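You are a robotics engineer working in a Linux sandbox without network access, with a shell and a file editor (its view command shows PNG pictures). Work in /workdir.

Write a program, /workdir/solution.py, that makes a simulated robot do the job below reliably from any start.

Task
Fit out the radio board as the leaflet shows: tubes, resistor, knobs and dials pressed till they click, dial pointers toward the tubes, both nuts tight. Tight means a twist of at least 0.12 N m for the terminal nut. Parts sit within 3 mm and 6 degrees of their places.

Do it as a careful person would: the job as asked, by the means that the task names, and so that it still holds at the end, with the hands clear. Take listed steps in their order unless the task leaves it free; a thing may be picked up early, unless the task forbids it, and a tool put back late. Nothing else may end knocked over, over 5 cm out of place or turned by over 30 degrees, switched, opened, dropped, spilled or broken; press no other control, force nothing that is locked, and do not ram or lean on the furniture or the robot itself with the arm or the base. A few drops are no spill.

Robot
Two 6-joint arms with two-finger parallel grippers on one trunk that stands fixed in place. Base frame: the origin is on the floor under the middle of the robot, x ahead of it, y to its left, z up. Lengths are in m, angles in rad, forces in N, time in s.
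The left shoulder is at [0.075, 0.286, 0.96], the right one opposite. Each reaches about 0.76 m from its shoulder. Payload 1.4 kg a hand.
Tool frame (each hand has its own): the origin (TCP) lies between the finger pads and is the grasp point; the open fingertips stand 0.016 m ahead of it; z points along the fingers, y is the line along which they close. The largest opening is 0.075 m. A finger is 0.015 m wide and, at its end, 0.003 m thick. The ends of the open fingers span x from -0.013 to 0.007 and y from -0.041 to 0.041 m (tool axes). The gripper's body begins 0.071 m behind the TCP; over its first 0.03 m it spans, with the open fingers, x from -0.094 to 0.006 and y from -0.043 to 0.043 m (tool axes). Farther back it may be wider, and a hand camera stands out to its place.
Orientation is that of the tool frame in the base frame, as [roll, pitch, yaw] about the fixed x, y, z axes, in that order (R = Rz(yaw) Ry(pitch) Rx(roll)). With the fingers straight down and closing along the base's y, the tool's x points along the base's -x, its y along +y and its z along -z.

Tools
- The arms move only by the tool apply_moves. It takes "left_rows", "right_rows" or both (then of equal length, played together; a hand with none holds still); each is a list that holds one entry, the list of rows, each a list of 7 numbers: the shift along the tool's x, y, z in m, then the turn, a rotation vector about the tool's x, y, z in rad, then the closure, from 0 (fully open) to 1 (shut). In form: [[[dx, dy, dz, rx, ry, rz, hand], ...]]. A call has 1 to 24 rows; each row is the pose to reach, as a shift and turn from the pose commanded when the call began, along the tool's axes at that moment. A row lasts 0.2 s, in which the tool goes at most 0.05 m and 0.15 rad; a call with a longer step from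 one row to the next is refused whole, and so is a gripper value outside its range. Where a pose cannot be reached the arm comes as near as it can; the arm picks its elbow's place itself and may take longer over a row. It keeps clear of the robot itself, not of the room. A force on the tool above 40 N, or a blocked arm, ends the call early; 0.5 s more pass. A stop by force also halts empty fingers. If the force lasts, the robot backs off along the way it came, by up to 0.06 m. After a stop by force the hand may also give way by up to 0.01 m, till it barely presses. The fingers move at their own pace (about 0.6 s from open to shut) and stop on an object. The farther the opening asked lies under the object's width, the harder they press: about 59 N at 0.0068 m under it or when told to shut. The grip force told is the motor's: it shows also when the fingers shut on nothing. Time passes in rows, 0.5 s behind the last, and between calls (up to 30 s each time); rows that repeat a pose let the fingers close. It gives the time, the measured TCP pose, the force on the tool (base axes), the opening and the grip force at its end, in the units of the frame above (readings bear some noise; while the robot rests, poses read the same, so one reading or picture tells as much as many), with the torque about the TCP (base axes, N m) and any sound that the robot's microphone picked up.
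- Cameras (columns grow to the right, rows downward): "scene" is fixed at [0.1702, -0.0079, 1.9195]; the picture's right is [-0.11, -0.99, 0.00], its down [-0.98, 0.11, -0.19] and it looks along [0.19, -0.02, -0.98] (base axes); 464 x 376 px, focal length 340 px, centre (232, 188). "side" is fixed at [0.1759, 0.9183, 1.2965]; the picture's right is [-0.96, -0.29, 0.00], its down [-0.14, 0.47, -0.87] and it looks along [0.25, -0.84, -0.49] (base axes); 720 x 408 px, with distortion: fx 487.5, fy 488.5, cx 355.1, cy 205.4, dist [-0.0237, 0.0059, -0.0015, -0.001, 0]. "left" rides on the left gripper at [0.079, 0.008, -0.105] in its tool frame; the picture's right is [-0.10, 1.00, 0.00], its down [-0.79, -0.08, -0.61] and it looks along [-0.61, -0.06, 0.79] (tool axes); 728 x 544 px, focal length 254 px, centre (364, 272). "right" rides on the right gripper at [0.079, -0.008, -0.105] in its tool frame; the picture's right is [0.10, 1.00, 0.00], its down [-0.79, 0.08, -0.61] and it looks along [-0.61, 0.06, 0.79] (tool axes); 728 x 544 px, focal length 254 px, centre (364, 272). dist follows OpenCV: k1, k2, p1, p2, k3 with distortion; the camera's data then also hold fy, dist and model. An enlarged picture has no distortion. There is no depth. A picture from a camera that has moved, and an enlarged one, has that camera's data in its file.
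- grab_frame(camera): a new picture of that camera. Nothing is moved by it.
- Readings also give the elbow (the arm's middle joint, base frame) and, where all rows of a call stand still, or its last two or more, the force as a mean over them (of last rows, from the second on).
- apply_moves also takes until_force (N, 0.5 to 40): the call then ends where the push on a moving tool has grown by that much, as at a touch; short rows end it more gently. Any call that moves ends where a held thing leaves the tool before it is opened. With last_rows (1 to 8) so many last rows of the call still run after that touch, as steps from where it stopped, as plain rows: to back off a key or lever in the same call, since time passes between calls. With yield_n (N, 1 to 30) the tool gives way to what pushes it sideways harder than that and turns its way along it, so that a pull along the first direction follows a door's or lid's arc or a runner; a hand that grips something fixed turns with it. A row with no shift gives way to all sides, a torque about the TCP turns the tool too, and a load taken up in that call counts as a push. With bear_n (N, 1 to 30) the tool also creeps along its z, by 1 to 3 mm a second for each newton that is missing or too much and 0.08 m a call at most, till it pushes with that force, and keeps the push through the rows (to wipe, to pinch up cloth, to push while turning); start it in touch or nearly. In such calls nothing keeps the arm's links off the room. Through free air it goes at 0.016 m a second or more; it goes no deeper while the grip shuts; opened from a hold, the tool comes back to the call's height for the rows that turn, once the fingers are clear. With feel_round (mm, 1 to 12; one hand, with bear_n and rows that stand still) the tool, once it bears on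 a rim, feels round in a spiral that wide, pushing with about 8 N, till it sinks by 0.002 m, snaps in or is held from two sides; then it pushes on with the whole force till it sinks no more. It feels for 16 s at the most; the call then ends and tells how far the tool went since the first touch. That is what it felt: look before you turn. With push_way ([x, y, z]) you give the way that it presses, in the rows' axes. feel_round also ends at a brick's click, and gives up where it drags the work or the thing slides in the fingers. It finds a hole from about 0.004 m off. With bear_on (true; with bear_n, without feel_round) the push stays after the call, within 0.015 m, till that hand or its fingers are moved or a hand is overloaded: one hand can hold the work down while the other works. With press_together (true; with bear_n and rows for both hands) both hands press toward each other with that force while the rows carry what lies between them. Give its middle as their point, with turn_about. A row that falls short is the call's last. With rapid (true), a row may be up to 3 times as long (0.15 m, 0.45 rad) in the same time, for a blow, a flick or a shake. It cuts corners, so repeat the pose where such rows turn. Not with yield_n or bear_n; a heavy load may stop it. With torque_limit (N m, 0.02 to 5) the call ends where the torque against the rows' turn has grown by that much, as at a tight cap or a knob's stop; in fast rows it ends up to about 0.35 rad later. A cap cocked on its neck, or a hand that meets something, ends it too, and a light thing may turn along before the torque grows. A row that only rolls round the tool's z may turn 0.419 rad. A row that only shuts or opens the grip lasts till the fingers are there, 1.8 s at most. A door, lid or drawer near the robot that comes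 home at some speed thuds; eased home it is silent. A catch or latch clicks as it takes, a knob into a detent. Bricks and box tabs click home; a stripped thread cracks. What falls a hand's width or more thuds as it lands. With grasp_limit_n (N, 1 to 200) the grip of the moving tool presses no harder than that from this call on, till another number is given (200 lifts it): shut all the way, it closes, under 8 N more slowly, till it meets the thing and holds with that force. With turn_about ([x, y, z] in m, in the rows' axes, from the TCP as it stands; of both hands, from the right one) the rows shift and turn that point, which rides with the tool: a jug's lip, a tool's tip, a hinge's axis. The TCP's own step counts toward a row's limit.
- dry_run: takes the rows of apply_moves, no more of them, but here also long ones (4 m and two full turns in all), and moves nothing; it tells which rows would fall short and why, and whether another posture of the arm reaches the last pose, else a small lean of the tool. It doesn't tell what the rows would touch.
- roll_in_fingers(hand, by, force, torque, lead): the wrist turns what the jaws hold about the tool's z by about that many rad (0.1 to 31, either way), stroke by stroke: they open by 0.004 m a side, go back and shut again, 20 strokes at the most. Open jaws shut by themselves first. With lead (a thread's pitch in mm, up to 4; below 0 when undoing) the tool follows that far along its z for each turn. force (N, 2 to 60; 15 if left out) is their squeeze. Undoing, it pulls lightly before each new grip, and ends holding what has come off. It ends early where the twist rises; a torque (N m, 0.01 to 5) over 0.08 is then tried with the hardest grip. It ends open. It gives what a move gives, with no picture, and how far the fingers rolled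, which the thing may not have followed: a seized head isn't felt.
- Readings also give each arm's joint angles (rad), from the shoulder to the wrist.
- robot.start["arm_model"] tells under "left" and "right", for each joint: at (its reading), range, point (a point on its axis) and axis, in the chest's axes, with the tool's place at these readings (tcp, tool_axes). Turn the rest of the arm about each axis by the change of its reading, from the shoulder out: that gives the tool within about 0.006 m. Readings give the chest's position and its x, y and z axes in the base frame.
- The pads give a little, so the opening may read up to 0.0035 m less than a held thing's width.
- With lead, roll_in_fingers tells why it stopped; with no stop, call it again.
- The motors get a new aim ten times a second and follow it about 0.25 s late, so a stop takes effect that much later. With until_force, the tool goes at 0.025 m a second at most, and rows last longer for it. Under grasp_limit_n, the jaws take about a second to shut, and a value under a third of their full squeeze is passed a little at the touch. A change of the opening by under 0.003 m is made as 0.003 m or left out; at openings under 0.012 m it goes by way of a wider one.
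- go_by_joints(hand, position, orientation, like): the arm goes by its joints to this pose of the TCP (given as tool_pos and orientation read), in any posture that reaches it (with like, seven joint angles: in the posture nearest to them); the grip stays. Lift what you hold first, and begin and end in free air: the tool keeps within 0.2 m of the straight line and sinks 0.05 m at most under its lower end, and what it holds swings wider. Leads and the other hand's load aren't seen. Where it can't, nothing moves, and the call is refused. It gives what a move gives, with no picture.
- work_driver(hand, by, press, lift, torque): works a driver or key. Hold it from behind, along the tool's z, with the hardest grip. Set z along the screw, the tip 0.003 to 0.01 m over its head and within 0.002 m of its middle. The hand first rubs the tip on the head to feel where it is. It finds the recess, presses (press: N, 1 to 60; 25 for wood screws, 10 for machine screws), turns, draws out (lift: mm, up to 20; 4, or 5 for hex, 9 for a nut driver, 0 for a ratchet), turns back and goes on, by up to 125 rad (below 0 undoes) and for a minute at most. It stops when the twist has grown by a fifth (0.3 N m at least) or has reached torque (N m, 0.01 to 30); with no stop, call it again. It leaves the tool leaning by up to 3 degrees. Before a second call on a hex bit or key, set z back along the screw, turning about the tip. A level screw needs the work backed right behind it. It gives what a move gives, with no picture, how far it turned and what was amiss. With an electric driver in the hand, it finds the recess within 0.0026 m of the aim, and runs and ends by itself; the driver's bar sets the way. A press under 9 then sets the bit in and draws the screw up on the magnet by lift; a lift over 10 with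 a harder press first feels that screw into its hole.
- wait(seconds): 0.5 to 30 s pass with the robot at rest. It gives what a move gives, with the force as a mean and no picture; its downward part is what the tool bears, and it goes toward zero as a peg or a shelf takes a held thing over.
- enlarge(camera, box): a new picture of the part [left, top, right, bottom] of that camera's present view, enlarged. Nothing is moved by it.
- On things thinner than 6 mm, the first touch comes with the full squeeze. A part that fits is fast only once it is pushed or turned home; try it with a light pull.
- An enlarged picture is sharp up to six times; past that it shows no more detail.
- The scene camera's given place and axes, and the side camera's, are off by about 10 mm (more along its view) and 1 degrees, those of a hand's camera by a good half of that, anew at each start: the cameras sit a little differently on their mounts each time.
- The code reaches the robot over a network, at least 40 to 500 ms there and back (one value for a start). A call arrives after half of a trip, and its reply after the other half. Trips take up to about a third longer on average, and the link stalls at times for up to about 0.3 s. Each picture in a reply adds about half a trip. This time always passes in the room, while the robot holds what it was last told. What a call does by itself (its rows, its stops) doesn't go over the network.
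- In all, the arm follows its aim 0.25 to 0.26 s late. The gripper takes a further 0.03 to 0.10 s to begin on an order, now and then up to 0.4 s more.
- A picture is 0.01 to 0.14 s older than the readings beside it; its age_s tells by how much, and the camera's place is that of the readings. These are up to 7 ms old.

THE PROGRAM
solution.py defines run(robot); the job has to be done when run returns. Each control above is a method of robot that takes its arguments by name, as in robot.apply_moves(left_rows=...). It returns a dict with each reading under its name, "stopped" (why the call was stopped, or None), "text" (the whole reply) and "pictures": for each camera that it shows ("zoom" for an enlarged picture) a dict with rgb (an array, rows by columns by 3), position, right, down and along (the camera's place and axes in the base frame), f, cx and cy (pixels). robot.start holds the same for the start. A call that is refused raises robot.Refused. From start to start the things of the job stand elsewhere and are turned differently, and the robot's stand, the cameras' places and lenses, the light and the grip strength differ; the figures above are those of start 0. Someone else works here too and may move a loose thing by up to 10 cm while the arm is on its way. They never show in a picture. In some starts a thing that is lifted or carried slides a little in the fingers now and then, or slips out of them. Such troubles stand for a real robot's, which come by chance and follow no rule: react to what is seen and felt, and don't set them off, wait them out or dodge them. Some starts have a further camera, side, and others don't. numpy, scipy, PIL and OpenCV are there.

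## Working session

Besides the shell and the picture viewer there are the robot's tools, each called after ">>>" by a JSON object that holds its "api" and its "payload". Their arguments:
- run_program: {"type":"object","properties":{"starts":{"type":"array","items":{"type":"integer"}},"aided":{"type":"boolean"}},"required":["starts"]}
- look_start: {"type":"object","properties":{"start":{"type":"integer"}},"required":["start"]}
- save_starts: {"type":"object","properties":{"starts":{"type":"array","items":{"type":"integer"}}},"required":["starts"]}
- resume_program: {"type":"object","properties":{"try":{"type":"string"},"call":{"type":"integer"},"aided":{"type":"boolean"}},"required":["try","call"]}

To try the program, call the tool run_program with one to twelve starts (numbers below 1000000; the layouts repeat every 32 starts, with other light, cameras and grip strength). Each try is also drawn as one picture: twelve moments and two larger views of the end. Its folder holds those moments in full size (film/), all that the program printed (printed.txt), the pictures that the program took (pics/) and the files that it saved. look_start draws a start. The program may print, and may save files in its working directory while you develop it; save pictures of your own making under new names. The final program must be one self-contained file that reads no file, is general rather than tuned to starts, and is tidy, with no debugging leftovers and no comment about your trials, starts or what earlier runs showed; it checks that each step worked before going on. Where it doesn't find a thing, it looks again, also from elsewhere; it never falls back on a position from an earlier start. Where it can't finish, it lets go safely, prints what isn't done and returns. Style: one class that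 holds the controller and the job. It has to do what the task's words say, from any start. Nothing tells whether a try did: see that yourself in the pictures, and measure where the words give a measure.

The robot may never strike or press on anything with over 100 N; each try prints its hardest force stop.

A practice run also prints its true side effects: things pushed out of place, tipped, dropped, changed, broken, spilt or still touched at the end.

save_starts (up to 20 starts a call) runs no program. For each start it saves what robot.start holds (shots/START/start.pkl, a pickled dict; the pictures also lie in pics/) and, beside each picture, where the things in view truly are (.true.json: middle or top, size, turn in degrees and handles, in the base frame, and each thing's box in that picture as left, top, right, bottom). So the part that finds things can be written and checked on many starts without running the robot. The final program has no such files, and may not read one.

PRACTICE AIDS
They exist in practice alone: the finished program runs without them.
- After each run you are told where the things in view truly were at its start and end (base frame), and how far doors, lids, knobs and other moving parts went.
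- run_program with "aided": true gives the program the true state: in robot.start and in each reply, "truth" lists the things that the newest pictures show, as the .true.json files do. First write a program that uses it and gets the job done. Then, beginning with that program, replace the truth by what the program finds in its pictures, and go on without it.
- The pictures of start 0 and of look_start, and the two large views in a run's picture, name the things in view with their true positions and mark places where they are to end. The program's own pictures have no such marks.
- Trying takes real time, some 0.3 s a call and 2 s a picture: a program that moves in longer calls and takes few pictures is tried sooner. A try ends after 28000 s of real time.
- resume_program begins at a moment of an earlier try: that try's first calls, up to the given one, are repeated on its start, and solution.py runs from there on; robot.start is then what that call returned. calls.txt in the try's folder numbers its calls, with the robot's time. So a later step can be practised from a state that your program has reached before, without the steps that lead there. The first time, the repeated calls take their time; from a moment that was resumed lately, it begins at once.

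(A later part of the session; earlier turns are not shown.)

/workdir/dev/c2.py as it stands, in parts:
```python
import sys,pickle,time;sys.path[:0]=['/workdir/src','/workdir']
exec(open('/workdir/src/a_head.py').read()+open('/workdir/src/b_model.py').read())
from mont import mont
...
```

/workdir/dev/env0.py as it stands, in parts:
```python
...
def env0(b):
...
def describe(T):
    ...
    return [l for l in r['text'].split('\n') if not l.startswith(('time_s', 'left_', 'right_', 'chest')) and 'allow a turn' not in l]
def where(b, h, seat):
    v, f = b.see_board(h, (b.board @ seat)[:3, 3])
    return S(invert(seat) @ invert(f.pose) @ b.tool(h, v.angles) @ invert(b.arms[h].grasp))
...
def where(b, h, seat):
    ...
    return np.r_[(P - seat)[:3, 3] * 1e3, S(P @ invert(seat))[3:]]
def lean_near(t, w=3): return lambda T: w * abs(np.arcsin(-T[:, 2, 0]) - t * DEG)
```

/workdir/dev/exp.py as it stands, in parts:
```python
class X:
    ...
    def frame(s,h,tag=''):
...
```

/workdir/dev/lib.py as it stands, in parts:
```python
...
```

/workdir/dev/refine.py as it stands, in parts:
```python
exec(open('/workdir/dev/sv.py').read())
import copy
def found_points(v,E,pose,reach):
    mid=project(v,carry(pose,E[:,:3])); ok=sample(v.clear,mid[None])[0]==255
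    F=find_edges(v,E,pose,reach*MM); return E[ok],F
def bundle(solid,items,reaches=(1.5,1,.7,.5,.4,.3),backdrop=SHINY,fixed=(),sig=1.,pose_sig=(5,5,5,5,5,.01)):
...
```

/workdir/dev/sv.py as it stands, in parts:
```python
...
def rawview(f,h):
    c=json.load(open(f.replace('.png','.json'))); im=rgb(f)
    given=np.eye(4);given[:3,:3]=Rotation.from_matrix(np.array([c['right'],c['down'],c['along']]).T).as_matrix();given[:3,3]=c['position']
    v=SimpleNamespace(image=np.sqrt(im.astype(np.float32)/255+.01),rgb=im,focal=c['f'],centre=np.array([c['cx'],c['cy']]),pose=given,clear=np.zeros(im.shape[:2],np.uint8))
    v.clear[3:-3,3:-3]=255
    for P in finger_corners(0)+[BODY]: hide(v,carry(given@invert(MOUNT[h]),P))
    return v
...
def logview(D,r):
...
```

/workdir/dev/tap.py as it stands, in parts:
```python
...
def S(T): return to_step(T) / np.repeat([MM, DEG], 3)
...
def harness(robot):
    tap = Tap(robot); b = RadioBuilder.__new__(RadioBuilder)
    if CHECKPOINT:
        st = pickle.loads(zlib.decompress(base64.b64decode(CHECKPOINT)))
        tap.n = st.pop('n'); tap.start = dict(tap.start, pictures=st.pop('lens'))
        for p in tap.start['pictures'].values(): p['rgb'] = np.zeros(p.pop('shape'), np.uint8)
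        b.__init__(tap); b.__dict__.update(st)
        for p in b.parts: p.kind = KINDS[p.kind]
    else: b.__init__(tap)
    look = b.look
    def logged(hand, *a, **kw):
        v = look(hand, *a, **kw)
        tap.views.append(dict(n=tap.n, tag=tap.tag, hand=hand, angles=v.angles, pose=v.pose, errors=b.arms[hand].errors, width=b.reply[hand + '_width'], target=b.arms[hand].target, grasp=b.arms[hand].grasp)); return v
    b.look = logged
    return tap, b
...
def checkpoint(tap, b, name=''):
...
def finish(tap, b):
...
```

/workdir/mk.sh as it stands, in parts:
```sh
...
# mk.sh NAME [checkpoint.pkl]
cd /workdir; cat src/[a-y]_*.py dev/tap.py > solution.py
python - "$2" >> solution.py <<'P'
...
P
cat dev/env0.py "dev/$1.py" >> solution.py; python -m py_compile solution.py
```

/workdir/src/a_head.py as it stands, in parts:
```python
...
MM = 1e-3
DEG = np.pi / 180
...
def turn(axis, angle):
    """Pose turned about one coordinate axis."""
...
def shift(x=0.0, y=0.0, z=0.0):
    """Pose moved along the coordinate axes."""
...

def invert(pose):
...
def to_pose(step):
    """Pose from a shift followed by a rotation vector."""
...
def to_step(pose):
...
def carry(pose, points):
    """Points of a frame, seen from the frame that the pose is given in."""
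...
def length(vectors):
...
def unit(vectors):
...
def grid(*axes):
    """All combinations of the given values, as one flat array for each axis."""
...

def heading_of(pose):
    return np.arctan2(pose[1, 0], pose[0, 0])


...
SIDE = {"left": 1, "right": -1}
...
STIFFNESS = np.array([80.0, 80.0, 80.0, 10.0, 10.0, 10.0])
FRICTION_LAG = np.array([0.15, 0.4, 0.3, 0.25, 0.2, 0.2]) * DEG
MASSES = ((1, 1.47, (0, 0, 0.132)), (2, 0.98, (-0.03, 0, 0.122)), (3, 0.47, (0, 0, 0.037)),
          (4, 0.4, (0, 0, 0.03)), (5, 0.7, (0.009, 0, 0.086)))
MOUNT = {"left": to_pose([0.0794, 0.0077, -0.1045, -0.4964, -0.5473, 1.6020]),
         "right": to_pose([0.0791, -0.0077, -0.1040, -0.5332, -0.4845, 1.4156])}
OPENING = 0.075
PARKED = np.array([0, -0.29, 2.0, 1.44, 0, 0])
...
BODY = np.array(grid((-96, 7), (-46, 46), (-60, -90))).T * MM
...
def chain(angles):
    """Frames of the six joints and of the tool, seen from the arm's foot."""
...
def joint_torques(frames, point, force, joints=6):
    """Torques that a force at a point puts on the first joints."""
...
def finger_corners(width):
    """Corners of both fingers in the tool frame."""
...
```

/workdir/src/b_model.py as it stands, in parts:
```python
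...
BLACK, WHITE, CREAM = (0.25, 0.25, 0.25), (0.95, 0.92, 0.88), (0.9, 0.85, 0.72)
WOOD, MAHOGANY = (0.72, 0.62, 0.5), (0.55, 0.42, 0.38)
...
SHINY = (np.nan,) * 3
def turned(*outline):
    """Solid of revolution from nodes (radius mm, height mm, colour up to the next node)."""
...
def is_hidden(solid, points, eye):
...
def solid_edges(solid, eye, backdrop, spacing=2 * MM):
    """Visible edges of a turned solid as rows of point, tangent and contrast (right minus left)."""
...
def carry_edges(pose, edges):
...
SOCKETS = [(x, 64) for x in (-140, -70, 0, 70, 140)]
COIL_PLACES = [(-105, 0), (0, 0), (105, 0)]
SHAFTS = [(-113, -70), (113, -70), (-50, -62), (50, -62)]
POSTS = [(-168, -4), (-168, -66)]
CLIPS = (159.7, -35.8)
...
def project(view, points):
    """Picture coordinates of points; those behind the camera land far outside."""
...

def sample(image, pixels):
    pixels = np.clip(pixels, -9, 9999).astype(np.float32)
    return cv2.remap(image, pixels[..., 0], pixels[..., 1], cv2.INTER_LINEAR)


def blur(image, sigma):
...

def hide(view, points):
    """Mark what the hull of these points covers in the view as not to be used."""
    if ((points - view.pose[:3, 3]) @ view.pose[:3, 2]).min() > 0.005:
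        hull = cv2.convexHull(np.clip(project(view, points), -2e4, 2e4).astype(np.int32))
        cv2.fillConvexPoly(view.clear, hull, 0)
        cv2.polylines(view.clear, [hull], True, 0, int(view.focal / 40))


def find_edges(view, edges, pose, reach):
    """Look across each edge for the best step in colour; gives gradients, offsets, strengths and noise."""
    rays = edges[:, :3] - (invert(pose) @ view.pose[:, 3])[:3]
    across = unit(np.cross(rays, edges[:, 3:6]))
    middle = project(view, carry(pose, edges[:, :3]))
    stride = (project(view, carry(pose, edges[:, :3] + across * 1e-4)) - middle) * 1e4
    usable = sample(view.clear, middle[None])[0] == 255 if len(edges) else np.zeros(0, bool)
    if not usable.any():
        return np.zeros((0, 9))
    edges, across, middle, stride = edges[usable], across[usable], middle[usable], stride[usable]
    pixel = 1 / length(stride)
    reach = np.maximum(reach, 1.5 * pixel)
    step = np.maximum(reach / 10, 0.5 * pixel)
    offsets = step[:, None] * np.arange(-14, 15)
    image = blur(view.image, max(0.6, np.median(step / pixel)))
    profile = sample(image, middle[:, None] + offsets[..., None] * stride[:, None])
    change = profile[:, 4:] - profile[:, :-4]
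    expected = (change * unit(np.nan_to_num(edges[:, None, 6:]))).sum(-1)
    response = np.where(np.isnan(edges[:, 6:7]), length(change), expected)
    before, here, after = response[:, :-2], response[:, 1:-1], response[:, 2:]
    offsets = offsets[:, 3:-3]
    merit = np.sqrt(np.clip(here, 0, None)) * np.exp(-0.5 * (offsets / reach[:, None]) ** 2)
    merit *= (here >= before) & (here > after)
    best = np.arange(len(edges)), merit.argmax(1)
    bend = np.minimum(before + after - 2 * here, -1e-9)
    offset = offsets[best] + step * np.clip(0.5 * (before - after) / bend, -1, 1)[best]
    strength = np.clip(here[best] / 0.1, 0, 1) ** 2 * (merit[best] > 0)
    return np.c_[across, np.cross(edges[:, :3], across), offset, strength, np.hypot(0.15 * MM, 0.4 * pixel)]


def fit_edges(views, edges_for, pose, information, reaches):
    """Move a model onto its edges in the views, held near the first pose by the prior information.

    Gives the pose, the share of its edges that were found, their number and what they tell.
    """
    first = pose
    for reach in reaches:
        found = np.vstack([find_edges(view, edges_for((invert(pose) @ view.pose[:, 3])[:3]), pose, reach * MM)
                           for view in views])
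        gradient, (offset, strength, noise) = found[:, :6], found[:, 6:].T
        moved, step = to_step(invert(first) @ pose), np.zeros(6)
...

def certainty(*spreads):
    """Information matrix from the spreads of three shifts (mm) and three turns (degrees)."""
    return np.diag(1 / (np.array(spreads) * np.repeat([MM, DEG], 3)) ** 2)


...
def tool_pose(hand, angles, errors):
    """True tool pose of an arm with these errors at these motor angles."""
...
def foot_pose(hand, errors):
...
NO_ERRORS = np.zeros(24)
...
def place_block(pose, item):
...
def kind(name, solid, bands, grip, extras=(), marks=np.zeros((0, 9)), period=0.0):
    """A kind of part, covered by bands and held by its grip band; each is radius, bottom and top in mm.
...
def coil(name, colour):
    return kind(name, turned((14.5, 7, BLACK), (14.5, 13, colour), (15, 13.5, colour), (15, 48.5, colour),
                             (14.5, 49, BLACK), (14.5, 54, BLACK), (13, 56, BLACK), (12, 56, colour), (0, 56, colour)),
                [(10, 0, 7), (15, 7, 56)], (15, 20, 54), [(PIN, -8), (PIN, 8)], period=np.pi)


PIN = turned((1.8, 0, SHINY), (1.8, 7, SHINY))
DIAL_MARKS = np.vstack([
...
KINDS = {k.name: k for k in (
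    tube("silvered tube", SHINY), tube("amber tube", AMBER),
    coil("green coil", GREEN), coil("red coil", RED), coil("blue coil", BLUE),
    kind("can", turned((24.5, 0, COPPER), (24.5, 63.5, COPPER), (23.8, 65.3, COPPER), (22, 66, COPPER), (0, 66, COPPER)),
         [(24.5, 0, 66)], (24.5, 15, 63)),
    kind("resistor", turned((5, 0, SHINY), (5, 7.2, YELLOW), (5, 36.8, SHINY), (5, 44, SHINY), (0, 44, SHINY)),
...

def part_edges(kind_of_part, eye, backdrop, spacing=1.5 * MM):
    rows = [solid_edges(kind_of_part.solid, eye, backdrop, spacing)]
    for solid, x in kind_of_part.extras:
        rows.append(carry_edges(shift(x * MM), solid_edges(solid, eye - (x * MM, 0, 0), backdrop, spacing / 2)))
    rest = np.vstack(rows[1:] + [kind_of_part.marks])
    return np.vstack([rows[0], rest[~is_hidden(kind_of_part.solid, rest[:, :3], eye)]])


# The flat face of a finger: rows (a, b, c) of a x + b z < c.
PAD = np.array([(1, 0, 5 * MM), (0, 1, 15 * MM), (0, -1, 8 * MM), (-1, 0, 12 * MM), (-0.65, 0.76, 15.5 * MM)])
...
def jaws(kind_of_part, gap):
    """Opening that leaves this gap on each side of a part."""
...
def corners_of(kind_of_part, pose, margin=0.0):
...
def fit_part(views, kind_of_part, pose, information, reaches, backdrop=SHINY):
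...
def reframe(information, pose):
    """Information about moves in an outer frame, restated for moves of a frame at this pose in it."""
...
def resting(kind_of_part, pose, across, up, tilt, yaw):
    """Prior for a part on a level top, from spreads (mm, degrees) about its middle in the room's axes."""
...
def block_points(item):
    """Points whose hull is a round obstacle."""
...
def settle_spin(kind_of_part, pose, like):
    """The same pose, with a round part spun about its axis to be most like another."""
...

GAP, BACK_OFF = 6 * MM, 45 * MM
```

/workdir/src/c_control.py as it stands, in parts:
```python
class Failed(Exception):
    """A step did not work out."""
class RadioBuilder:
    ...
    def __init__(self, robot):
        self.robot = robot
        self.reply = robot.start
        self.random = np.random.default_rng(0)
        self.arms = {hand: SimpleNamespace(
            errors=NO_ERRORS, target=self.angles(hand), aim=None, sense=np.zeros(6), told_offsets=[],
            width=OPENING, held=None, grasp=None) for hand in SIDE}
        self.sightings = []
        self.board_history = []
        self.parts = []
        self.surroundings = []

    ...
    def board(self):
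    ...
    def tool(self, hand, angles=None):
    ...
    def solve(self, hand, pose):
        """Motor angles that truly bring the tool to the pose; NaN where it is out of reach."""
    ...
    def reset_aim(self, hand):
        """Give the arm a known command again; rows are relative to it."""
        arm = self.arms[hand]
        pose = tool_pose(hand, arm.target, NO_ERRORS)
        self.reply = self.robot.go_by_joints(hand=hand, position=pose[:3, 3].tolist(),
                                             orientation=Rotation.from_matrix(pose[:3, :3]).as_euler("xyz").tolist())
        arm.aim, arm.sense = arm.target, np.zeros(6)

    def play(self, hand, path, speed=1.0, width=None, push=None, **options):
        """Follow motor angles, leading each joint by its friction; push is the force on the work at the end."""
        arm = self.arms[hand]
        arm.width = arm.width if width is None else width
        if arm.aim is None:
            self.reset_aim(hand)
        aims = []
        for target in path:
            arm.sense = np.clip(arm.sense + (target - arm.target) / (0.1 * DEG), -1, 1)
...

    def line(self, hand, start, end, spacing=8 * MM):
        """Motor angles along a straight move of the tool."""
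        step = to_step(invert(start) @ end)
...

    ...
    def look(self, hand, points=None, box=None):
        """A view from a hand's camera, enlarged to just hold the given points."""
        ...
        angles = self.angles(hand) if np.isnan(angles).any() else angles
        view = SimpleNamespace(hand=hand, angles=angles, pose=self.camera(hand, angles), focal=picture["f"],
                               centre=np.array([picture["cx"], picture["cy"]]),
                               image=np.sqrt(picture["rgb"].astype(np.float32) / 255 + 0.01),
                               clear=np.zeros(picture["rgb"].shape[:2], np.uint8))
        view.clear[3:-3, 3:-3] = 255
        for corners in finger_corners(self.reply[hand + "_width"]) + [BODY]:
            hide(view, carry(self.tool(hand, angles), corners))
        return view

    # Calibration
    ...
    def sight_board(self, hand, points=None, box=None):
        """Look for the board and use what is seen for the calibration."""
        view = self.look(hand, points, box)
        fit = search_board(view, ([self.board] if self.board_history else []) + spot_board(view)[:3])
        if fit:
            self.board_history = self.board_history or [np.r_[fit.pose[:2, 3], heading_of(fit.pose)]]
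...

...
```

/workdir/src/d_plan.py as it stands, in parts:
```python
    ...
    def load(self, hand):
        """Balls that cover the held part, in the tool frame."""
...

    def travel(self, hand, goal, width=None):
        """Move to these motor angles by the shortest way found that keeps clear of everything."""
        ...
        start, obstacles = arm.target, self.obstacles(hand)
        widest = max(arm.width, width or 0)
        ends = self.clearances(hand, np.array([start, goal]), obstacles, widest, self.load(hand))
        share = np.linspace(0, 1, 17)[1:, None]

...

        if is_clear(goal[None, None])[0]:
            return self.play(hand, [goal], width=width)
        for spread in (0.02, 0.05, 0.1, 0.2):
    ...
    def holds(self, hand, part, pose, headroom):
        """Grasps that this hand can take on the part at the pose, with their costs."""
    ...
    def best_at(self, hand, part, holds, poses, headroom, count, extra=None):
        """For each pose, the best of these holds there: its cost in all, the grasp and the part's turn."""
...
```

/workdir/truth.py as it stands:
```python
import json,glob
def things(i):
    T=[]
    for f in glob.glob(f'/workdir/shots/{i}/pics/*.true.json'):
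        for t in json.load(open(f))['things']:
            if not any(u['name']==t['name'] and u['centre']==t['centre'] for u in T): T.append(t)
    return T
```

View /workdir/tmp/m.png

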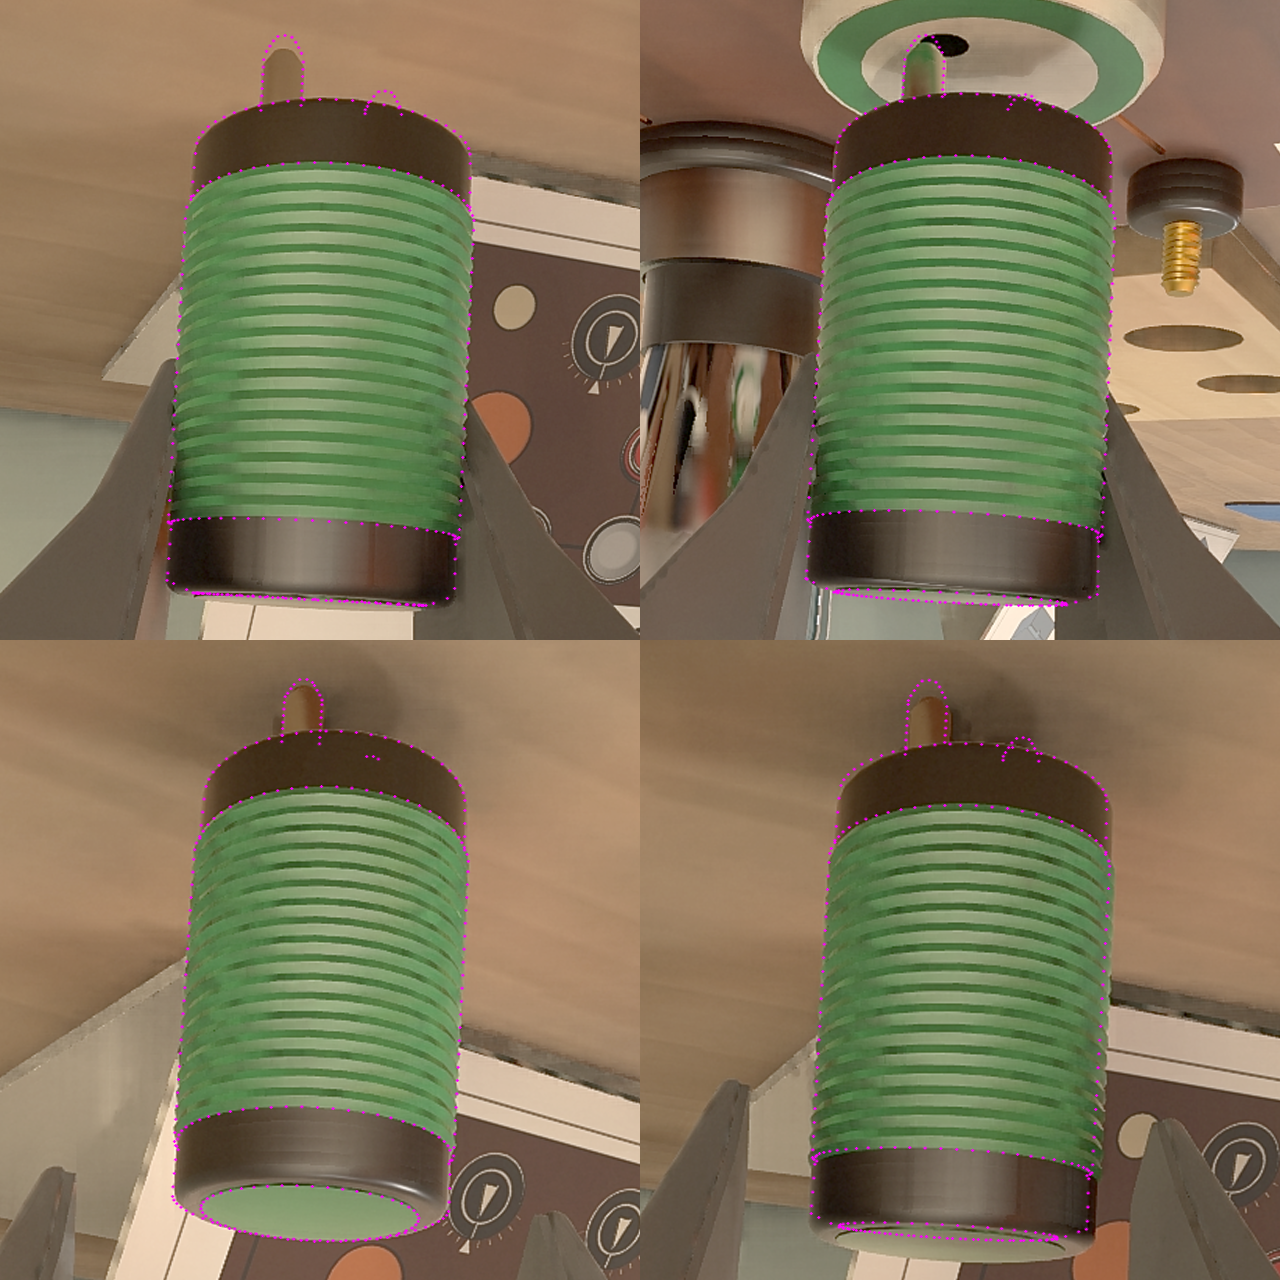

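```bash
cd /workdir; cp -r src tmp/src_v1; python - <<'E'
import re
s=open('src/b_model.py').read()
a=s.index('def find_edges'); b=s.index('def certainty')
s=s[:a]+'''def find_edges(view, edges, pose, reach):
    """Look across each edge for steps in colour; rows of gradient, noise, three offsets and their strengths."""
    rays = edges[:, :3] - (invert(pose) @ view.pose[:, 3])[:3]
    across = unit(np.cross(rays, edges[:, 3:6]))
    middle = project(view, carry(pose, edges[:, :3]))
    stride = (project(view, carry(pose, edges[:, :3] + across * 1e-4)) - middle) * 1e4
    usable = sample(view.clear, middle[None])[0] == 255 if len(edges) else np.zeros(0, bool)
    if not usable.any():
        return np.zeros((0, 13))
    edges, across, middle, stride = edges[usable], across[usable], middle[usable], stride[usable]
    pixel = 1 / length(stride)
    reach = np.maximum(reach, 1.5 * pixel)
    step = np.maximum(reach / 12, 0.5 * pixel)
    offsets = step[:, None] * np.arange(-18, 19)
    profile = sample(blurred(view, np.median(step / pixel)), middle[:, None] + offsets[..., None] * stride[:, None])
    change = profile[:, 4:] - profile[:, :-4]
    expected = (change * unit(np.nan_to_num(edges[:, None, 6:]))).sum(-1)
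    response = np.where(np.isnan(edges[:, 6:7]), length(change), expected)
    before, here, after = response[:, :-2], response[:, 1:-1], response[:, 2:]
    bend = np.minimum(before + after - 2 * here, -1e-9)
    offsets = offsets[:, 3:-3] + step[:, None] * np.clip(0.5 * (before - after) / bend, -1, 1)
    strength = np.maximum(here, 0) ** 2 * ((here >= before) & (here > after) & (abs(offsets) < 1.3 * reach[:, None]))
    strength = strength / (strength + 0.05 ** 2 + 0.15 * strength.sum(1, keepdims=True)) * 1.2
    best = np.arange(len(edges))[:, None], np.argsort(-strength, 1)[:, :3]
    noise = np.hypot(np.hypot(0.15 * MM, 0.4 * pixel), 0.4 * step)
    return np.c_[across, np.cross(edges[:, :3], across), noise, offsets[best], strength[best]]


def fit_edges(views, edges_for, pose, information, reaches):
    """Move a model onto its edges in the views, held near the first pose by the prior information.

    Many trial moves are refined side by side. Gives the best one's pose, the share
    of its edges that were found, their number and what they tell.
    """
    first = pose
    for reach in np.multiply(reaches, MM):
        found = np.vstack([find_edges(view, edges_for((invert(pose) @ view.pose[:, 3])[:3]), pose, reach)
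                           for view in views])
        gradient, noise, offsets, strengths = found[:, :6], found[:, 6], found[:, 7:10], found[:, 10:]
        products = (gradient[:, :, None] * gradient[:, None]).reshape(-1, 36)
        moved = to_step(invert(first) @ pose)
        spread = np.linalg.inv(information + gradient.T @ gradient / (len(found) + 1) / (0.3 * reach) ** 2)
        steps = TRIALS @ np.linalg.cholesky(spread).T
        for share in (0.4, 0.25, 0.15, 0.1, 0.1, 0.1):
            misses = (offsets - (steps @ gradient.T)[..., None]) / np.maximum(share * reach, 1.5 * noise)[:, None]
            agreement = strengths / (1 + misses ** 2) ** 2
            weights = agreement / (2 * noise[:, None]) ** 2
            told = (weights.sum(-1) @ products).reshape(-1, 6, 6)
            pull = (weights * offsets).sum(-1) @ gradient - information @ moved
            steps = np.linalg.solve(told + information, pull[..., None])[..., 0]
        counts = (strengths * np.exp(-0.5 * misses ** 2)).max(-1).sum(-1)
        best = np.argmax(counts - 2 * (((moved + steps) @ information) * (moved + steps)).sum(-1))
        pose = pose @ to_pose(steps[best])
    return SimpleNamespace(pose=pose, share=counts[best] / max(len(found), 10), count=counts[best], information=told[best])


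TRIALS = np.random.default_rng(0).normal(size=(24, 6)) * np.linspace(0, 1, 24)[:, None] ** 0.3


'''+s[b:]
s=s.replace('''def hide(view''','''def blurred(view, sigma):
    """The view's image, smoothed by about so many pixels."""
    level = round(2 * np.log2(max(sigma, 0.7)))
    if level not in view.smoothed:
        view.smoothed[level] = blur(view.image, 2 ** (level / 2))
    return view.smoothed[level]


def hide(view''',1)
s=s.replace('''turned((14.5, 7, BLACK), (14.5, 13, colour), (15, 13.5, colour), (15, 48.5, colour),
                             (14.5, 49, BLACK), (14.5, 54, BLACK), (13, 56, BLACK), (12, 56, colour), (0, 56, colour)),
                [(10, 0, 7), (15, 7, 56)]''','''turned((14.6, 9, BLACK), (14.6, 15.2, colour), (15, 15.8, colour), (15, 48.4, colour),
                             (14.6, 48.9, BLACK), (14.6, 54.6, BLACK), (13.2, 56, BLACK), (11.6, 56, colour), (0, 56, colour)),
                [(10, 0, 9), (15, 9, 56)]''')
s=s.replace("PIN = turned((1.8, 0, SHINY), (1.8, 7, SHINY))","PIN = turned((1, 0, SHINY), (2, 1.8, SHINY), (2, 9, SHINY))")
open('src/b_model.py','w').write(s)
s=open('src/c_control.py').read()
s=s.replace("clear=np.zeros(picture[\"rgb\"].shape[:2], np.uint8))","clear=np.zeros(picture[\"rgb\"].shape[:2], np.uint8), smoothed={})")
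open('src/c_control.py','w').write(s)
s=open('dev/sv.py').read()
s=s.replace("SimpleNamespace(hand","SimpleNamespace(smoothed={},hand").replace("SimpleNamespace(image","SimpleNamespace(smoothed={},image")
open('dev/sv.py','w').write(s)
s=open('dev/refine.py').read()
s=s.replace("F=find_edges(v,E,pose,reach*MM); return E[ok],F","F=find_edges(v,E,pose,reach*MM); k=(F[:,10:]*np.exp(-.5*(F[:,7:10]/reach/MM*1.5)**2)).argmax(1); i=np.arange(len(F))\n    return E[ok],np.c_[F[:,:6],F[i,7+k],F[i,10+k]]")
open('dev/refine.py','w').write(s)
E
cat > tmp/q.py <<'E'
exec(open('dev/refine.py').read())
D=load('019_start0')
K=KINDS['green coil']
g=[r for r in D['views'] if r['n']==99][0]['grasp']
g=invert(invert(g)@shift(.002,-.001,0)@turn(Z,.23))
rng=np.random.default_rng(0)
for n in (95,98,99,101,103,108,113,118,123,128):
    v=logview(D,n); v.clear[3:-3,3:-3]=255
    P=v.tool@invert(g); R=[]; t=time.time()
    for k in range(6):
        Q=P@to_pose(rng.normal(size=6)*[.002,.002,.002,.03,.03,0])
        f=fit_part([v],K,Q,certainty(5,5,5,5,5,.01),(5,2.5,1.2,.6)); R.append(np.r_[S(invert(P)@f.pose)[:5],f.share])
    R=np.array(R); print(n,round(v.focal),np.median(R,0),np.ptp(R,axis=0),round((time.time()-t)/6,2))
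E
python tmp/q.py
```

```text
95 833 [ 2.03 -0.97  0.25  0.98 -0.86  0.73] [0.02 0.04 0.01 0.03 0.01 0.  ] 0.03
98 838 [ 2.12 -0.96  0.27  1.03 -0.81  0.74] [2.65 3.38 0.63 0.54 2.56 0.33] 0.03
99 580 [ 2.58 -1.41  0.57  0.81 -0.87  0.83] [0.19 0.22 0.28 0.83 0.73 0.01] 0.02
101 564 [ 2.41 -1.39  0.6   0.97 -0.51  0.86] [0.11 0.1  0.14 0.24 0.29 0.  ] 0.02
103 577 [ 2.54 -1.37  0.54  0.89 -0.88  0.84] [0.03 0.03 0.18 0.44 0.41 0.01] 0.02
108 434 [ 1.94 -0.95  0.26  0.96 -0.71  0.79] [0.02 0.04 0.01 0.04 0.01 0.  ] 0.03
113 593 [ 2.52 -1.57  0.76  1.17 -0.34  0.83] [0.21 0.26 0.53 0.76 0.99 0.01] 0.02
118 566 [ 2.42 -1.45  0.58  0.91 -0.59  0.85] [0.08 0.56 0.17 1.23 0.17 0.07] 0.02
123 573 [ 2.45 -1.61  0.86  1.35  0.02  0.83] [2.75 2.27 1.23 0.55 7.24 0.36] 0.02
128 488 [ 1.77 -1.31  0.06  0.23 -0.93  0.81] [0.03 0.03 0.01 0.04 0.03 0.  ] 0.02
```

```bash
cd /workdir; cat > tmp/q.py <<'E'
exec(open('dev/sv.py').read())
def ang(r,hand):
    q, mirror = r[hand + "_joint angles"], -SIDE[hand]
    return np.array([mirror * q[0], q[1], q[3], q[4], mirror * (q[5] - np.pi / 2), mirror * q[6]])
def tp(r,h):
    T=shift(*r[h+'_tool_pos']); T[:3,:3]=Rotation.from_euler('xyz',r[h+'_orientation']).as_matrix(); return T
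for run in ('019_start0','012_start3'):
  D=load(run)
  for h in SIDE:
    A=[];C=[];last=None
    for e in D['log']:
        r=e['reply']
        if h+'_tool_pos' in r:
            last=r
            if e['kw'].get(h+'_rows'):
                T=tp(r,h); F=tool_pose(h,ang(r,h),NO_ERRORS); A.append(np.r_[(T-F)[:3,3]*1e3,S(T@invert(F))[3:]])
        if e['name']=='enlarge' and e['kw']['camera']==h and last:
            p=e['pics']['zoom']; told=shift(*p['position']); told[:3,:3]=Rotation.from_matrix(np.array([p[k] for k in ('right','down','along')]).T).as_matrix()
            C.append(S(invert(tp(last,h))@told@invert(MOUNT[h])))
    A=np.array(A);C=np.array(C); print(run,h,'tool-fk',A.mean(0),A.std(0),'\n   cam-tool',C.mean(0),C.std(0))
print(e['reply'].keys()); print([e for e in D['log'] if e['name']=='apply_moves'][-1]['reply']['text'])
print([e for e in D['log'] if e['name']=='enlarge'][-1]['reply'])
E
python tmp/q.py
```

```text
019_start0 left tool-fk [-0.02 -0.02  0.01 -0.    0.   -0.01] [0.28 0.28 0.26 0.05 0.06 0.06] 
   cam-tool [ 0.64  0.13 -0.81 -0.01 -0.02 -0.03] [0.34 0.38 0.6  0.07 0.05 0.07]
019_start0 right tool-fk [ 0.03  0.09  0.11  0.01 -0.02  0.02] [0.3  0.31 0.34 0.05 0.06 0.08] 
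   cam-tool [ 0.81 -1.51 -0.2   0.   -0.   -0.02] [0.48 0.7  0.37 0.08 0.08 0.08]
012_start3 left tool-fk [ 0.05  0.08  0.13 -0.    0.01 -0.01] [0.27 0.3  0.27 0.05 0.06 0.04] 
   cam-tool [ 0.17 -0.03 -0.22  0.01 -0.08  0.03] [0.9  0.72 0.51 0.07 0.1  0.11]
012_start3 right tool-fk [-0.02  0.03  0.05  0.01 -0.   -0.  ] [0.22 0.27 0.33 0.05 0.06 0.05] 
   cam-tool [-0.13  0.8   0.38 -0.03 -0.   -0.01] [0.72 0.97 0.43 0.05 0.06 0.07]
dict_keys(['stopped', 'text', 'taken'])
time_s: 116.4
left_tool_pos: [0.2165, 0.2959, 1.0003]
left_orientation: [-3.126, 0.024, -3.112]
left_wrist_force: [1.5, 1.1, 0.5]
left_ft_torque: [0.03, -0.05, 0.0]
left_width: 0.0
left_gripper_force: 41.0
left_joint angles: [0.002, -0.291, 0.0, 1.988, 1.421, 1.555, 0.03]
left_elbow: [0.0039, 0.3001, 1.213]
right_tool_pos: [0.2094, -0.3032, 1.0007]
right_orientation: [-3.133, -0.017, -3.105]
right_wrist_force: [4.8, -1.8, 2.2]
right_ft_torque: [-0.04, 0.03, 0.04]
right_width: 0.0
right_gripper_force: 36.0
right_joint angles: [-0.002, -0.281, 0.0, 1.986, 1.454, 1.58, -0.04]
right_elbow: [0.007, -0.3001, 1.214]
right joints allow a turn about the tool's z of: [1.745, -1.745]
chest position: [-0.0, 0.0001, 0.9599]
chest axes: [[1.0, 0.0, 0.0], [0.0, 1.0, 0.0], [0.0, 0.0, 1.0]]
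{'stopped': None, 'text': '1.43 times; it has an f, cx and cy of its own', '1.43 times; it has an f, cx and cy of its own': ''}
```

```bash
cd /workdir; sed -i 's/C.append(S(invert(tp(last,h))@told@invert(MOUNT\[h\])))/C.append(np.r_[(told@invert(MOUNT[h])-tp(last,h))[:3,3]*1e3,S(invert(tp(last,h))@told@invert(MOUNT[h]))[3:]])/' tmp/q.py; python tmp/q.py | head -8; python - <<'E'
exec(open('dev/sv.py').read())
D=load('019_start0')
for e in D['log']:
    r=e['reply']
    if 'left_tool_pos' in r and 88<e['n']<103: print(e['n'],r['left_tool_pos'],r['left_orientation'],r['left_joint angles'],r['left_wrist_force'])
E
```

```text
019_start0 left tool-fk [-0.02 -0.02  0.01 -0.    0.   -0.01] [0.28 0.28 0.26 0.05 0.06 0.06] 
   cam-tool [-0.06  1.16 -0.03 -0.01 -0.02 -0.03] [0.31 0.36 0.36 0.07 0.05 0.07]
019_start0 right tool-fk [ 0.03  0.09  0.11  0.01 -0.02  0.02] [0.3  0.31 0.34 0.05 0.06 0.08] 
   cam-tool [ 0.98 -1.42 -0.42  0.   -0.   -0.02] [0.53 0.57 0.24 0.08 0.08 0.08]
012_start3 left tool-fk [ 0.05  0.08  0.13 -0.    0.01 -0.01] [0.27 0.3  0.27 0.05 0.06 0.04] 
   cam-tool [-0.85 -0.51  0.08  0.01 -0.08  0.03] [0.52 0.47 0.41 0.07 0.1  0.11]
012_start3 right tool-fk [-0.02  0.03  0.05  0.01 -0.   -0.  ] [0.22 0.27 0.33 0.05 0.06 0.05] 
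   cam-tool [ 0.52  1.32 -0.24 -0.03 -0.   -0.01] [0.32 0.34 0.39 0.05 0.06 0.07]
90 [0.2092, 0.2989, 0.9989] [-3.14, -0.002, -3.14] [0.003, -0.297, 0.0, 2.002, 1.438, 1.569, 0.005] [0.5, 0.3, -0.1]
92 [0.2091, 0.2989, 0.9989] [-3.14, -0.002, -3.14] [0.003, -0.297, 0.0, 2.002, 1.438, 1.569, 0.005] [1.1, 0.7, 1.0]
93 [0.2091, 0.2989, 0.9988] [-3.14, -0.002, -3.14] [0.003, -0.297, 0.0, 2.002, 1.438, 1.569, 0.005] [0.2, 0.1, 1.1]
94 [0.2091, 0.2989, 0.9988] [-3.14, -0.002, -3.14] [0.003, -0.297, 0.0, 2.002, 1.438, 1.569, 0.005] [1.1, -1.3, 0.3]
96 [0.209, 0.299, 0.9988] [-3.14, -0.002, -3.14] [0.003, -0.297, 0.0, 2.004, 1.438, 1.569, 0.005] [0.5, 0.1, 0.8]
97 [0.209, 0.2991, 0.9988] [-3.14, -0.002, -3.14] [0.003, -0.297, 0.0, 2.004, 1.438, 1.569, 0.005] [0.2, 0.3, 0.3]
100 [0.2089, 0.2991, 0.9987] [-3.14, -0.002, -3.14] [0.003, -0.297, 0.0, 2.004, 1.438, 1.569, 0.005] [1.5, 0.2, 1.1]
102 [0.2089, 0.2991, 0.9987] [-3.14, -0.002, -3.14] [0.003, -0.297, 0.0, 2.004, 1.438, 1.569, 0.005] [0.4, -0.5, 1.1]
```

```bash
cd /workdir; python - <<'E'
s=open('src/c_control.py').read()
a=s.index('    def play('); b=s.index('    def line(')
s=s[:a]+'''    def send(self, hand, aims, speed=1.0, **options):
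        """Command these motor angles one after the other, in rows that the robot takes."""
        arm = self.arms[hand]
        if arm.aim is None:
            self.reset_aim(hand)
        rows = [arm.aim]
        for aim in aims:
            poses = chain(np.linspace(rows[-1], aim, 11))[-1]
            steps = 10 * to_step(invert(poses[:-1]) @ poses[1:])
            sweep = max(length(steps[:, :3]).max() / 0.04, length(steps[:, 3:]).max() / 0.12,
                        abs(aim - rows[-1]).max() / 0.12)
            share = np.linspace(0, 1, int(1.3 * sweep / speed) + 2)[1:, None]
            eased = (share + share ** 2 * (3 - 2 * share) * 2) / 3 if sweep > 1 else share
            rows += list(rows[-1] + (aim - rows[-1]) * eased)
        for first in range(1, len(rows), 24):
            steps = to_step(invert(chain(arm.aim)[-1]) @ chain(np.array(rows[first:first + 24]))[-1])
            closure = np.full(len(steps), np.clip(1 - arm.width / OPENING, 0, 1))
            self.reply = self.robot.apply_moves(**{hand + "_rows": [np.c_[steps, closure].tolist()]}, **options)
            arm.aim = rows[first + len(steps) - 1]
            self.sounds.append(self.reply.get("heard"))
            if self.reply["stopped"]:
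                arm.aim, arm.target = None, self.angles(hand)
                raise Failed("the arm stopped: " + str(self.reply["stopped"]))

    def play(self, hand, path, push=0.0, **options):
        """Follow motor angles, leading each joint by its friction; the torques of push build up on the way."""
        arm, aims = self.arms[hand], []
        if arm.aim is None:
            self.reset_aim(hand)
        for target, share in zip(path, np.linspace(0, 1, len(path) + 1)[1:]):
            arm.sense = np.clip(arm.sense + (target - arm.target) / (0.1 * DEG), -1, 1)
            arm.target = target
            aims.append(target + FRICTION_LAG * arm.sense + (arm.push + share * (push - arm.push)) / STIFFNESS)
        arm.push = push
        self.send(hand, aims, **options)

    def ease_in(self, hand, pose, onward):
        """Creep up to a pose as if on the way onward, so that friction holds each joint back alike every time."""
        arm = self.arms[hand]
        angles, farther = self.line(hand, pose, pose)[-1], self.line(hand, pose, onward)[-1]
        arm.target, arm.sense, arm.push = angles, np.where(farther - angles > -0.03 * DEG, 1.0, -1.0), 0.0
        self.send(hand, [angles + arm.sense * (FRICTION_LAG - share * RUN_UP) for share in (1, 1, 0.6, 0.35, 0.18, 0.07, 0)])

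'''+s[b:]
s=s.replace("width=OPENING, held=None","push=0.0, width=OPENING, held=None").replace("        self.sightings = []\n","        self.sounds = []\n        self.sightings = []\n")
s=s.replace("arm.aim, arm.sense = arm.target, np.zeros(6)","arm.aim, arm.sense, arm.push = arm.target, np.zeros(6), 0.0")
s=s.replace('''        for corners in finger_corners(self.reply[hand + "_width"]) + [BODY]:
            hide(view, carry(self.tool(hand, angles), corners))
        return view
''','''        return view

    def hide_hand(self, view):
        for corners in finger_corners(self.reply[view.hand + "_width"]) + [BODY]:
            hide(view, carry(self.tool(view.hand, view.angles), corners))
''')
s=s.replace('''        view = self.look(hand, points, box)
        fit = search_board''','''        view = self.look(hand, points, box)
        self.hide_hand(view)
        fit = search_board''')
open('src/c_control.py','w').write(s)
s=open('src/a_head.py').read()
s=s.replace("MASSES =","RUN_UP = np.array([0.7, 1.2, 1.0, 1.6, 1.6, 1.6]) * DEG\nMASSES =")
open('src/a_head.py','w').write(s)
s=open('src/d_plan.py').read()
s=s.replace("def travel(self, hand, goal, width=None):","def travel(self, hand, goal):").replace("        widest = max(arm.width, width or 0)\n","").replace("obstacles, widest,","obstacles, arm.width,").replace(", width=width)",")")
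open('src/d_plan.py','w').write(s)
s=open('src/b_model.py').read()
a=s.index('def part_edges'); b=s.index('# The flat face')
s=s[:a]+'''def telling_edges(kind_of_part, eye):
    """Visible edges that tell how a part is spun about its axis."""
    edges = np.vstack([kind_of_part.marks] + [carry_edges(shift(x * MM), solid_edges(
        solid, eye - (x * MM, 0, 0), np.array(SHINY), 0.75 * MM)) for solid, x in kind_of_part.extras])
    return edges[~is_hidden(kind_of_part.solid, edges[:, :3], eye)]


def part_edges(kind_of_part, eye, backdrop):
    return np.vstack([solid_edges(kind_of_part.solid, eye, backdrop, 1.5 * MM), telling_edges(kind_of_part, eye)])


def find_spin(views, kind_of_part, pose):
    """The pose, spun to where its pins or marks show best, and by how much that beats any other spin."""
    spins = np.arange(-kind_of_part.period / 2, kind_of_part.period / 2, 3 * DEG)
    scores = np.zeros(len(spins))
    for k, spun in enumerate(pose @ turn(Z, spins)):
        for view in views:
            found = find_edges(view, telling_edges(kind_of_part, eye_in(view, spun)), spun, 0.6 * MM)
            near = np.exp(-0.5 * (found[:, 7:10] / (2 * found[:, 6:7])) ** 2)
            scores[k] += ((found[:, 10:] * near).max(1) - 0.2).sum()
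    best = scores.argmax()
    apart = abs(wrap(spins - spins[best], kind_of_part.period)) > 25 * DEG
    return pose @ turn(Z, spins[best]), scores[best] - max(scores[apart].max(), 0)


'''+s[b:]
s=s.replace("def sample(",'''def eye_in(view, pose):
    return (invert(pose) @ view.pose[:, 3])[:3]


def sample(''',1).replace("(invert(pose) @ view.pose[:, 3])[:3]\n    across","eye_in(view, pose)\n    across").replace('''edges_for((invert(pose) @ view.pose[:, 3])[:3]), pose, reach)
                           for view''','''edges_for(eye_in(view, pose)), pose, reach) for view''')
s=s.replace('''GAP, BACK_OFF = 6 * MM, 45 * MM
''','''def place(name, x, y, z, entry, force, play, above=0, pose=shift()):
    """Where a part belongs (mm): it meets its mount so much higher, takes that push and has that play.

    Where it has to pass over something on its way down, it starts from farther above.
    """
    return SimpleNamespace(kind=KINDS[name], seat=shift(x * MM, y * MM, z * MM) @ pose, entry=entry * MM, force=force,
                           play=play * MM, headroom=(max(entry, above) + 12) * MM)


ON_ITS_SIDE = turn(Y, np.pi / 2) @ shift(z=-KINDS["resistor"].height / 2)
PLACES = ([place("silvered tube", *SOCKETS[k], 5.7, 14, 26, 1.0) for k in (0, 1, 2, 4)]
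          + [place("amber tube", *SOCKETS[3], 5.7, 14, 26, 1.0)]
          + [place(colour + " coil", *spot, 0.7, 9, 0, 0.7) for colour, spot in zip(("green", "red", "blue"), COIL_PLACES)]
          + [place("can", *COIL_PLACES[k], 0, 9.7, 0, 1.3, above=57) for k in (0, 2)]
          + [place("resistor", *CLIPS, 12.5, 5, 26, 0.8, pose=ON_ITS_SIDE)]
          + [place("nut", *spot, 7.5, 11.1, 0, 0.6) for spot in POSTS]
          + [place(name, *spot, 3.3, 11.1, 26, 0.7) for name, spot in zip(("knob", "knob", "dial", "dial"), SHAFTS)])
GAP, BACK_OFF, HOVER = 6 * MM, 45 * MM, 6 * MM
''')
open('src/b_model.py','w').write(s)
s=open('src/a_head.py').read()
s=s.replace("def heading_of",'''def wrap(angle, period=2 * np.pi):
    return (angle + period / 2) % period - period / 2


def heading_of''')
open('src/a_head.py','w').write(s)
E
cat > src/e_handle.py <<'E'

    # Handling

    def grip(self, hand, width, **options):
        arm = self.arms[hand]
        arm.width = width
        self.play(hand, [arm.target], arm.push, **options)
        return self.reply[hand + "_width"]

    def aimed(self, hand):
        return self.tool(hand, self.arms[hand].target)

    def glide(self, hand, pose, spacing=8 * MM, **options):
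        """Move the tool straight to a pose."""
        self.play(hand, self.line(hand, self.aimed(hand), pose, spacing), **options)

    def bear(self, hand, point, force, steps=4, **options):
        """Push straight down at a point with a force, by aiming as far off as the soft joints give."""
        arm = self.arms[hand]
        foot = (invert(foot_pose(hand, arm.errors)) @ np.r_[point, 1])[:3]
        self.play(hand, [arm.target] * steps, joint_torques(chain(arm.target), foot, (0, 0, -force)), **options)

    def see_part(self, hand, part):
        """Find the part closely where it is thought to be."""
        view = self.look(hand, corners_of(part.kind, part.pose, 8 * MM))
        prior = resting(part.kind, part.pose, 5, 2.5, 0.5 if part.pose[2, 2] > 0.7 else 1.5, 8)
        fit = fit_part([view], part.kind, part.pose, prior, (7, 4, 2, 1, 0.6), WOOD)
        print(' see', S(invert(part.pose) @ fit.pose), round(fit.share, 2))
        return view, fit

    def pick(self, hand, part, grasp):
        arm = self.arms[hand]
        self.grip(hand, jaws(part.kind, GAP))
        self.travel(hand, self.solve(hand, part.pose @ grasp @ shift(z=-BACK_OFF)))
        for back in (BACK_OFF / 3, 0, 0, 0):
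            view, fit = self.see_part(hand, part)
            part.pose = settle_spin(part.kind, fit.pose, part.pose)
            tool, goal = self.tool(hand, view.angles), part.pose @ grasp @ shift(z=-back)
            miss = (invert(tool) @ goal)[:3, 3]
            print('  miss', miss * 1e3)
            if length(miss * (1, 0.6, 1)) < 1.5 * MM:
                break
            self.glide(hand, shift(*(goal - tool)[:3, 3] * 0.7) @ self.aimed(hand) if length(miss) < 6 * MM else goal)
        width = self.grip(hand, 0)
        arm.held, arm.grasp, part.pose = part, centred(invert(part.pose) @ self.tool(hand)), None
        self.glide(hand, shift(z=0.03) @ self.aimed(hand))
        return width

    def see_held(self, hand, around=None):
        """Measure how the part sits in the fingers, in a view that also shows the surroundings of a point."""
        arm = self.arms[hand]
        points = corners_of(arm.held.kind, self.tool(hand) @ invert(arm.grasp), 5 * MM)
        if around is not None:
            points = np.vstack([points, around + np.array(grid((-0.05, 0.05), (-0.05, 0.05), (0,))).T])
        view = self.look(hand, points)
        tool = self.tool(hand, view.angles)
        prior = reframe(certainty(2, 1.5, 2, 0.7, 1.5, 0.7), invert(arm.grasp))
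        fit = fit_part([view], arm.held.kind, tool @ invert(arm.grasp), prior, (4, 2, 1, 0.6))
        pose = fit.pose
        if arm.held.kind.period:
            pose, lead = find_spin([view], arm.held.kind, fit.pose)
            print('  spin', S(invert(fit.pose) @ pose)[5], lead)
            pose = pose if lead > 2 else fit.pose
        grasp = invert(settle_spin(arm.held.kind, pose, tool @ invert(arm.grasp))) @ tool
        print(' held', S(arm.grasp @ invert(grasp)), round(fit.share, 2))
        arm.grasp = grasp
        return view

    def fit_board(self, view):
        """The board's pose as it shows in a view, whatever may hide some of it."""
        arm = self.arms[view.hand]
        self.hide_hand(view)
        for part in self.parts:
            pose = self.tool(view.hand, view.angles) @ invert(arm.grasp) if part is arm.held else part.pose
            if pose is not None:
                for item in part.kind.blocks:
                    hide(view, block_points(place_block(pose, item)))
        return fit_edges([view], board_edges, self.board, certainty(3, 3, 2, 0.4, 0.4, 0.5), (6, 3, 1.5, 0.8, 0.5))

    def measure(self, hand, seat):
        """Where the held part is, in the board's frame."""
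        view = self.see_held(hand, (self.board @ seat)[:3, 3])
        fit = self.fit_board(view)
        print('  board', S(invert(self.board) @ fit.pose), round(fit.share, 2), round(fit.count))
        return invert(fit.pose) @ self.tool(hand, view.angles) @ invert(self.arms[hand].grasp)

    def align(self, hand, seat, play):
        """Bring the held part by sight to a pose on the board."""
        arm, goal = self.arms[hand], self.aimed(hand)
        for gain in (1, 0.7, 0.5, 0.5, 0.5, 0.5, 0.5):
            self.ease_in(hand, goal, shift(z=-HOVER) @ goal)
            seen = self.measure(hand, seat)
            miss = to_step(invert(seen) @ settle_spin(arm.held.kind, seat, seen))
            print(' align', (seen - seat)[:3, 3] * 1e3, miss[3:] / DEG)
            if (length((seen - seat)[:3, 3] * (1, 1, 0.3)) < play and length(miss[3:] * (1, 1, 0.5)) < 1.5 * DEG):
                break
            goal = goal @ invert(arm.grasp) @ to_pose(gain * miss) @ arm.grasp
        return seen

    def probe(self, hand, seat, drop, force=4):
        """Let the held part down and lean on it lightly; gives where it then is."""
        self.glide(hand, shift(z=-drop) @ self.aimed(hand), 2 * MM)
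        self.bear(hand, self.foot(hand), force)
        seen = self.measure(hand, seat)
        print(' probe', (seen - seat)[:3, 3] * 1e3, self.reply[hand + '_wrist_force'], self.sounds[-2:])
        return seen

    def foot(self, hand):
        """The middle of the held part, were the tool right at its aim."""
        arm = self.arms[hand]
        return (self.aimed(hand) @ invert(arm.grasp) @ (0, 0, arm.held.kind.height / 2, 1))[:3]
E
cat >> src/b_model.py <<'E'


def centred(grasp):
    """The grasp once the fingers have drawn the part's axis into the plane between them."""
    held = invert(grasp)
    axis, foot = held[:3, 2], held[:3, 3]
    level = unit(axis * (1, 0, 1))
    middle = foot - axis * (foot @ axis)
    return invert(shift(*middle * (1, 0, 1)) @ to_pose(np.r_[0, 0, 0, np.cross(axis, level)]) @ shift(*-middle) @ held)
E
python - <<'E'
s=open('dev/env0.py').read()
s=s[:s.index('def where(b, h, seat):')]
s+='''def lean_near(t, w=3): return lambda T: w * abs(np.arcsin(-T[:, 2, 0]) - t * DEG)
def take(tap, b, h, k, pl, extra=None):
    p = b.parts[k]; H = b.holds(h, p, p.pose, .03); c, g, s = b.best_at(h, p, H, (b.board @ pl.seat)[None], pl.headroom, 5000, extra)
    print('==', p.kind.name, c, describe(p.pose @ g[0]), '|', describe(s[0] @ g[0]), '| part in tool', invert(g[0])[:3, 3] * 1e3)
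    assert np.isfinite(c[0])
    print('width', b.pick(h, p, g[0]), b.reply[h + '_gripper_force']); b.see_held(h)
    return invert(b.board) @ s[0]
def hover(tap, b, h, pl, seat):
    g = b.arms[h].grasp
    b.travel(h, b.solve(h, b.board @ shift(z=pl.headroom) @ seat @ g))
    if pl.headroom > pl.entry + .02: b.align(h, shift(z=pl.headroom) @ seat, .002)
    b.glide(h, shift(z=pl.entry + HOVER - pl.headroom) @ b.aimed(h))
def insert(tap, b, h, pl, seat, offs=((0, 0),) * 4):
    for o in offs:
        O = shift(o[0] * MM, o[1] * MM)
        seen = b.align(h, O @ shift(z=pl.entry + HOVER) @ seat, pl.play); top = b.aimed(h)
        seen = b.probe(h, seat, (seen - seat)[2, 3] - pl.entry + .002)
        if (seen - seat)[2, 3] < pl.entry * .55: 
            b.glide(h, shift(z=.002 - pl.entry) @ b.aimed(h), push=b.arms[h].push); return True
        b.bear(h, b.foot(h), 0, 2); b.glide(h, top)
def ladder(tap, b, h, seat, Fs):
    for F in Fs:
        b.bear(h, b.foot(h), F, 3); heard = b.reply.get('heard'); f = b.reply[h + '_wrist_force']; seen = b.measure(h, seat); print(' F', F, heard, f, (seen - seat)[:3, 3] * 1e3)
        if heard: break
    b.bear(h, b.foot(h), 0)
def leave(tap, b, h, pose):
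    arm = b.arms[h]; p = arm.held; b.grip(h, jaws(p.kind, GAP)); arm.held = None; p.pose = pose
    b.glide(h, b.aimed(h) @ shift(z=-BACK_OFF))
'''
open('dev/env0.py','w').write(s)
s=open('dev/tap.py').read()
s=s.replace("        for p in b.parts: p.kind = KINDS[p.kind]\n","        for p in b.parts: p.kind = KINDS[p.kind]\n        for a in b.arms.values(): a.__dict__.setdefault('push', 0.)\n")
open('dev/tap.py','w').write(s)
E
cat > dev/x6.py <<'E'
def run(robot):
    tap, b = harness(robot)
    try:
        h = 'right'; pl = PLACES[5]
        seat = take(tap, b, h, 5, pl, lean_near(40)); hover(tap, b, h, pl, seat)
        if insert(tap, b, h, pl, seat): ladder(tap, b, h, seat, (8, 14))
        leave(tap, b, h, b.board @ seat); checkpoint(tap, b, 'coil')
        for k, pl in ((13, PLACES[14]), (10, PLACES[16])):
            seat = take(tap, b, h, k, pl); hover(tap, b, h, pl, seat)
            if insert(tap, b, h, pl, seat): ladder(tap, b, h, seat, (7, 10, 14, 18, 24))
            leave(tap, b, h, b.board @ seat); checkpoint(tap, b, pl.kind.name)
        b.travel(h, PARKED)
    finally: finish(tap, b)
E
./mk.sh x6 runs/019_start0/ck_87.pkl
```

```text
(no output)
```

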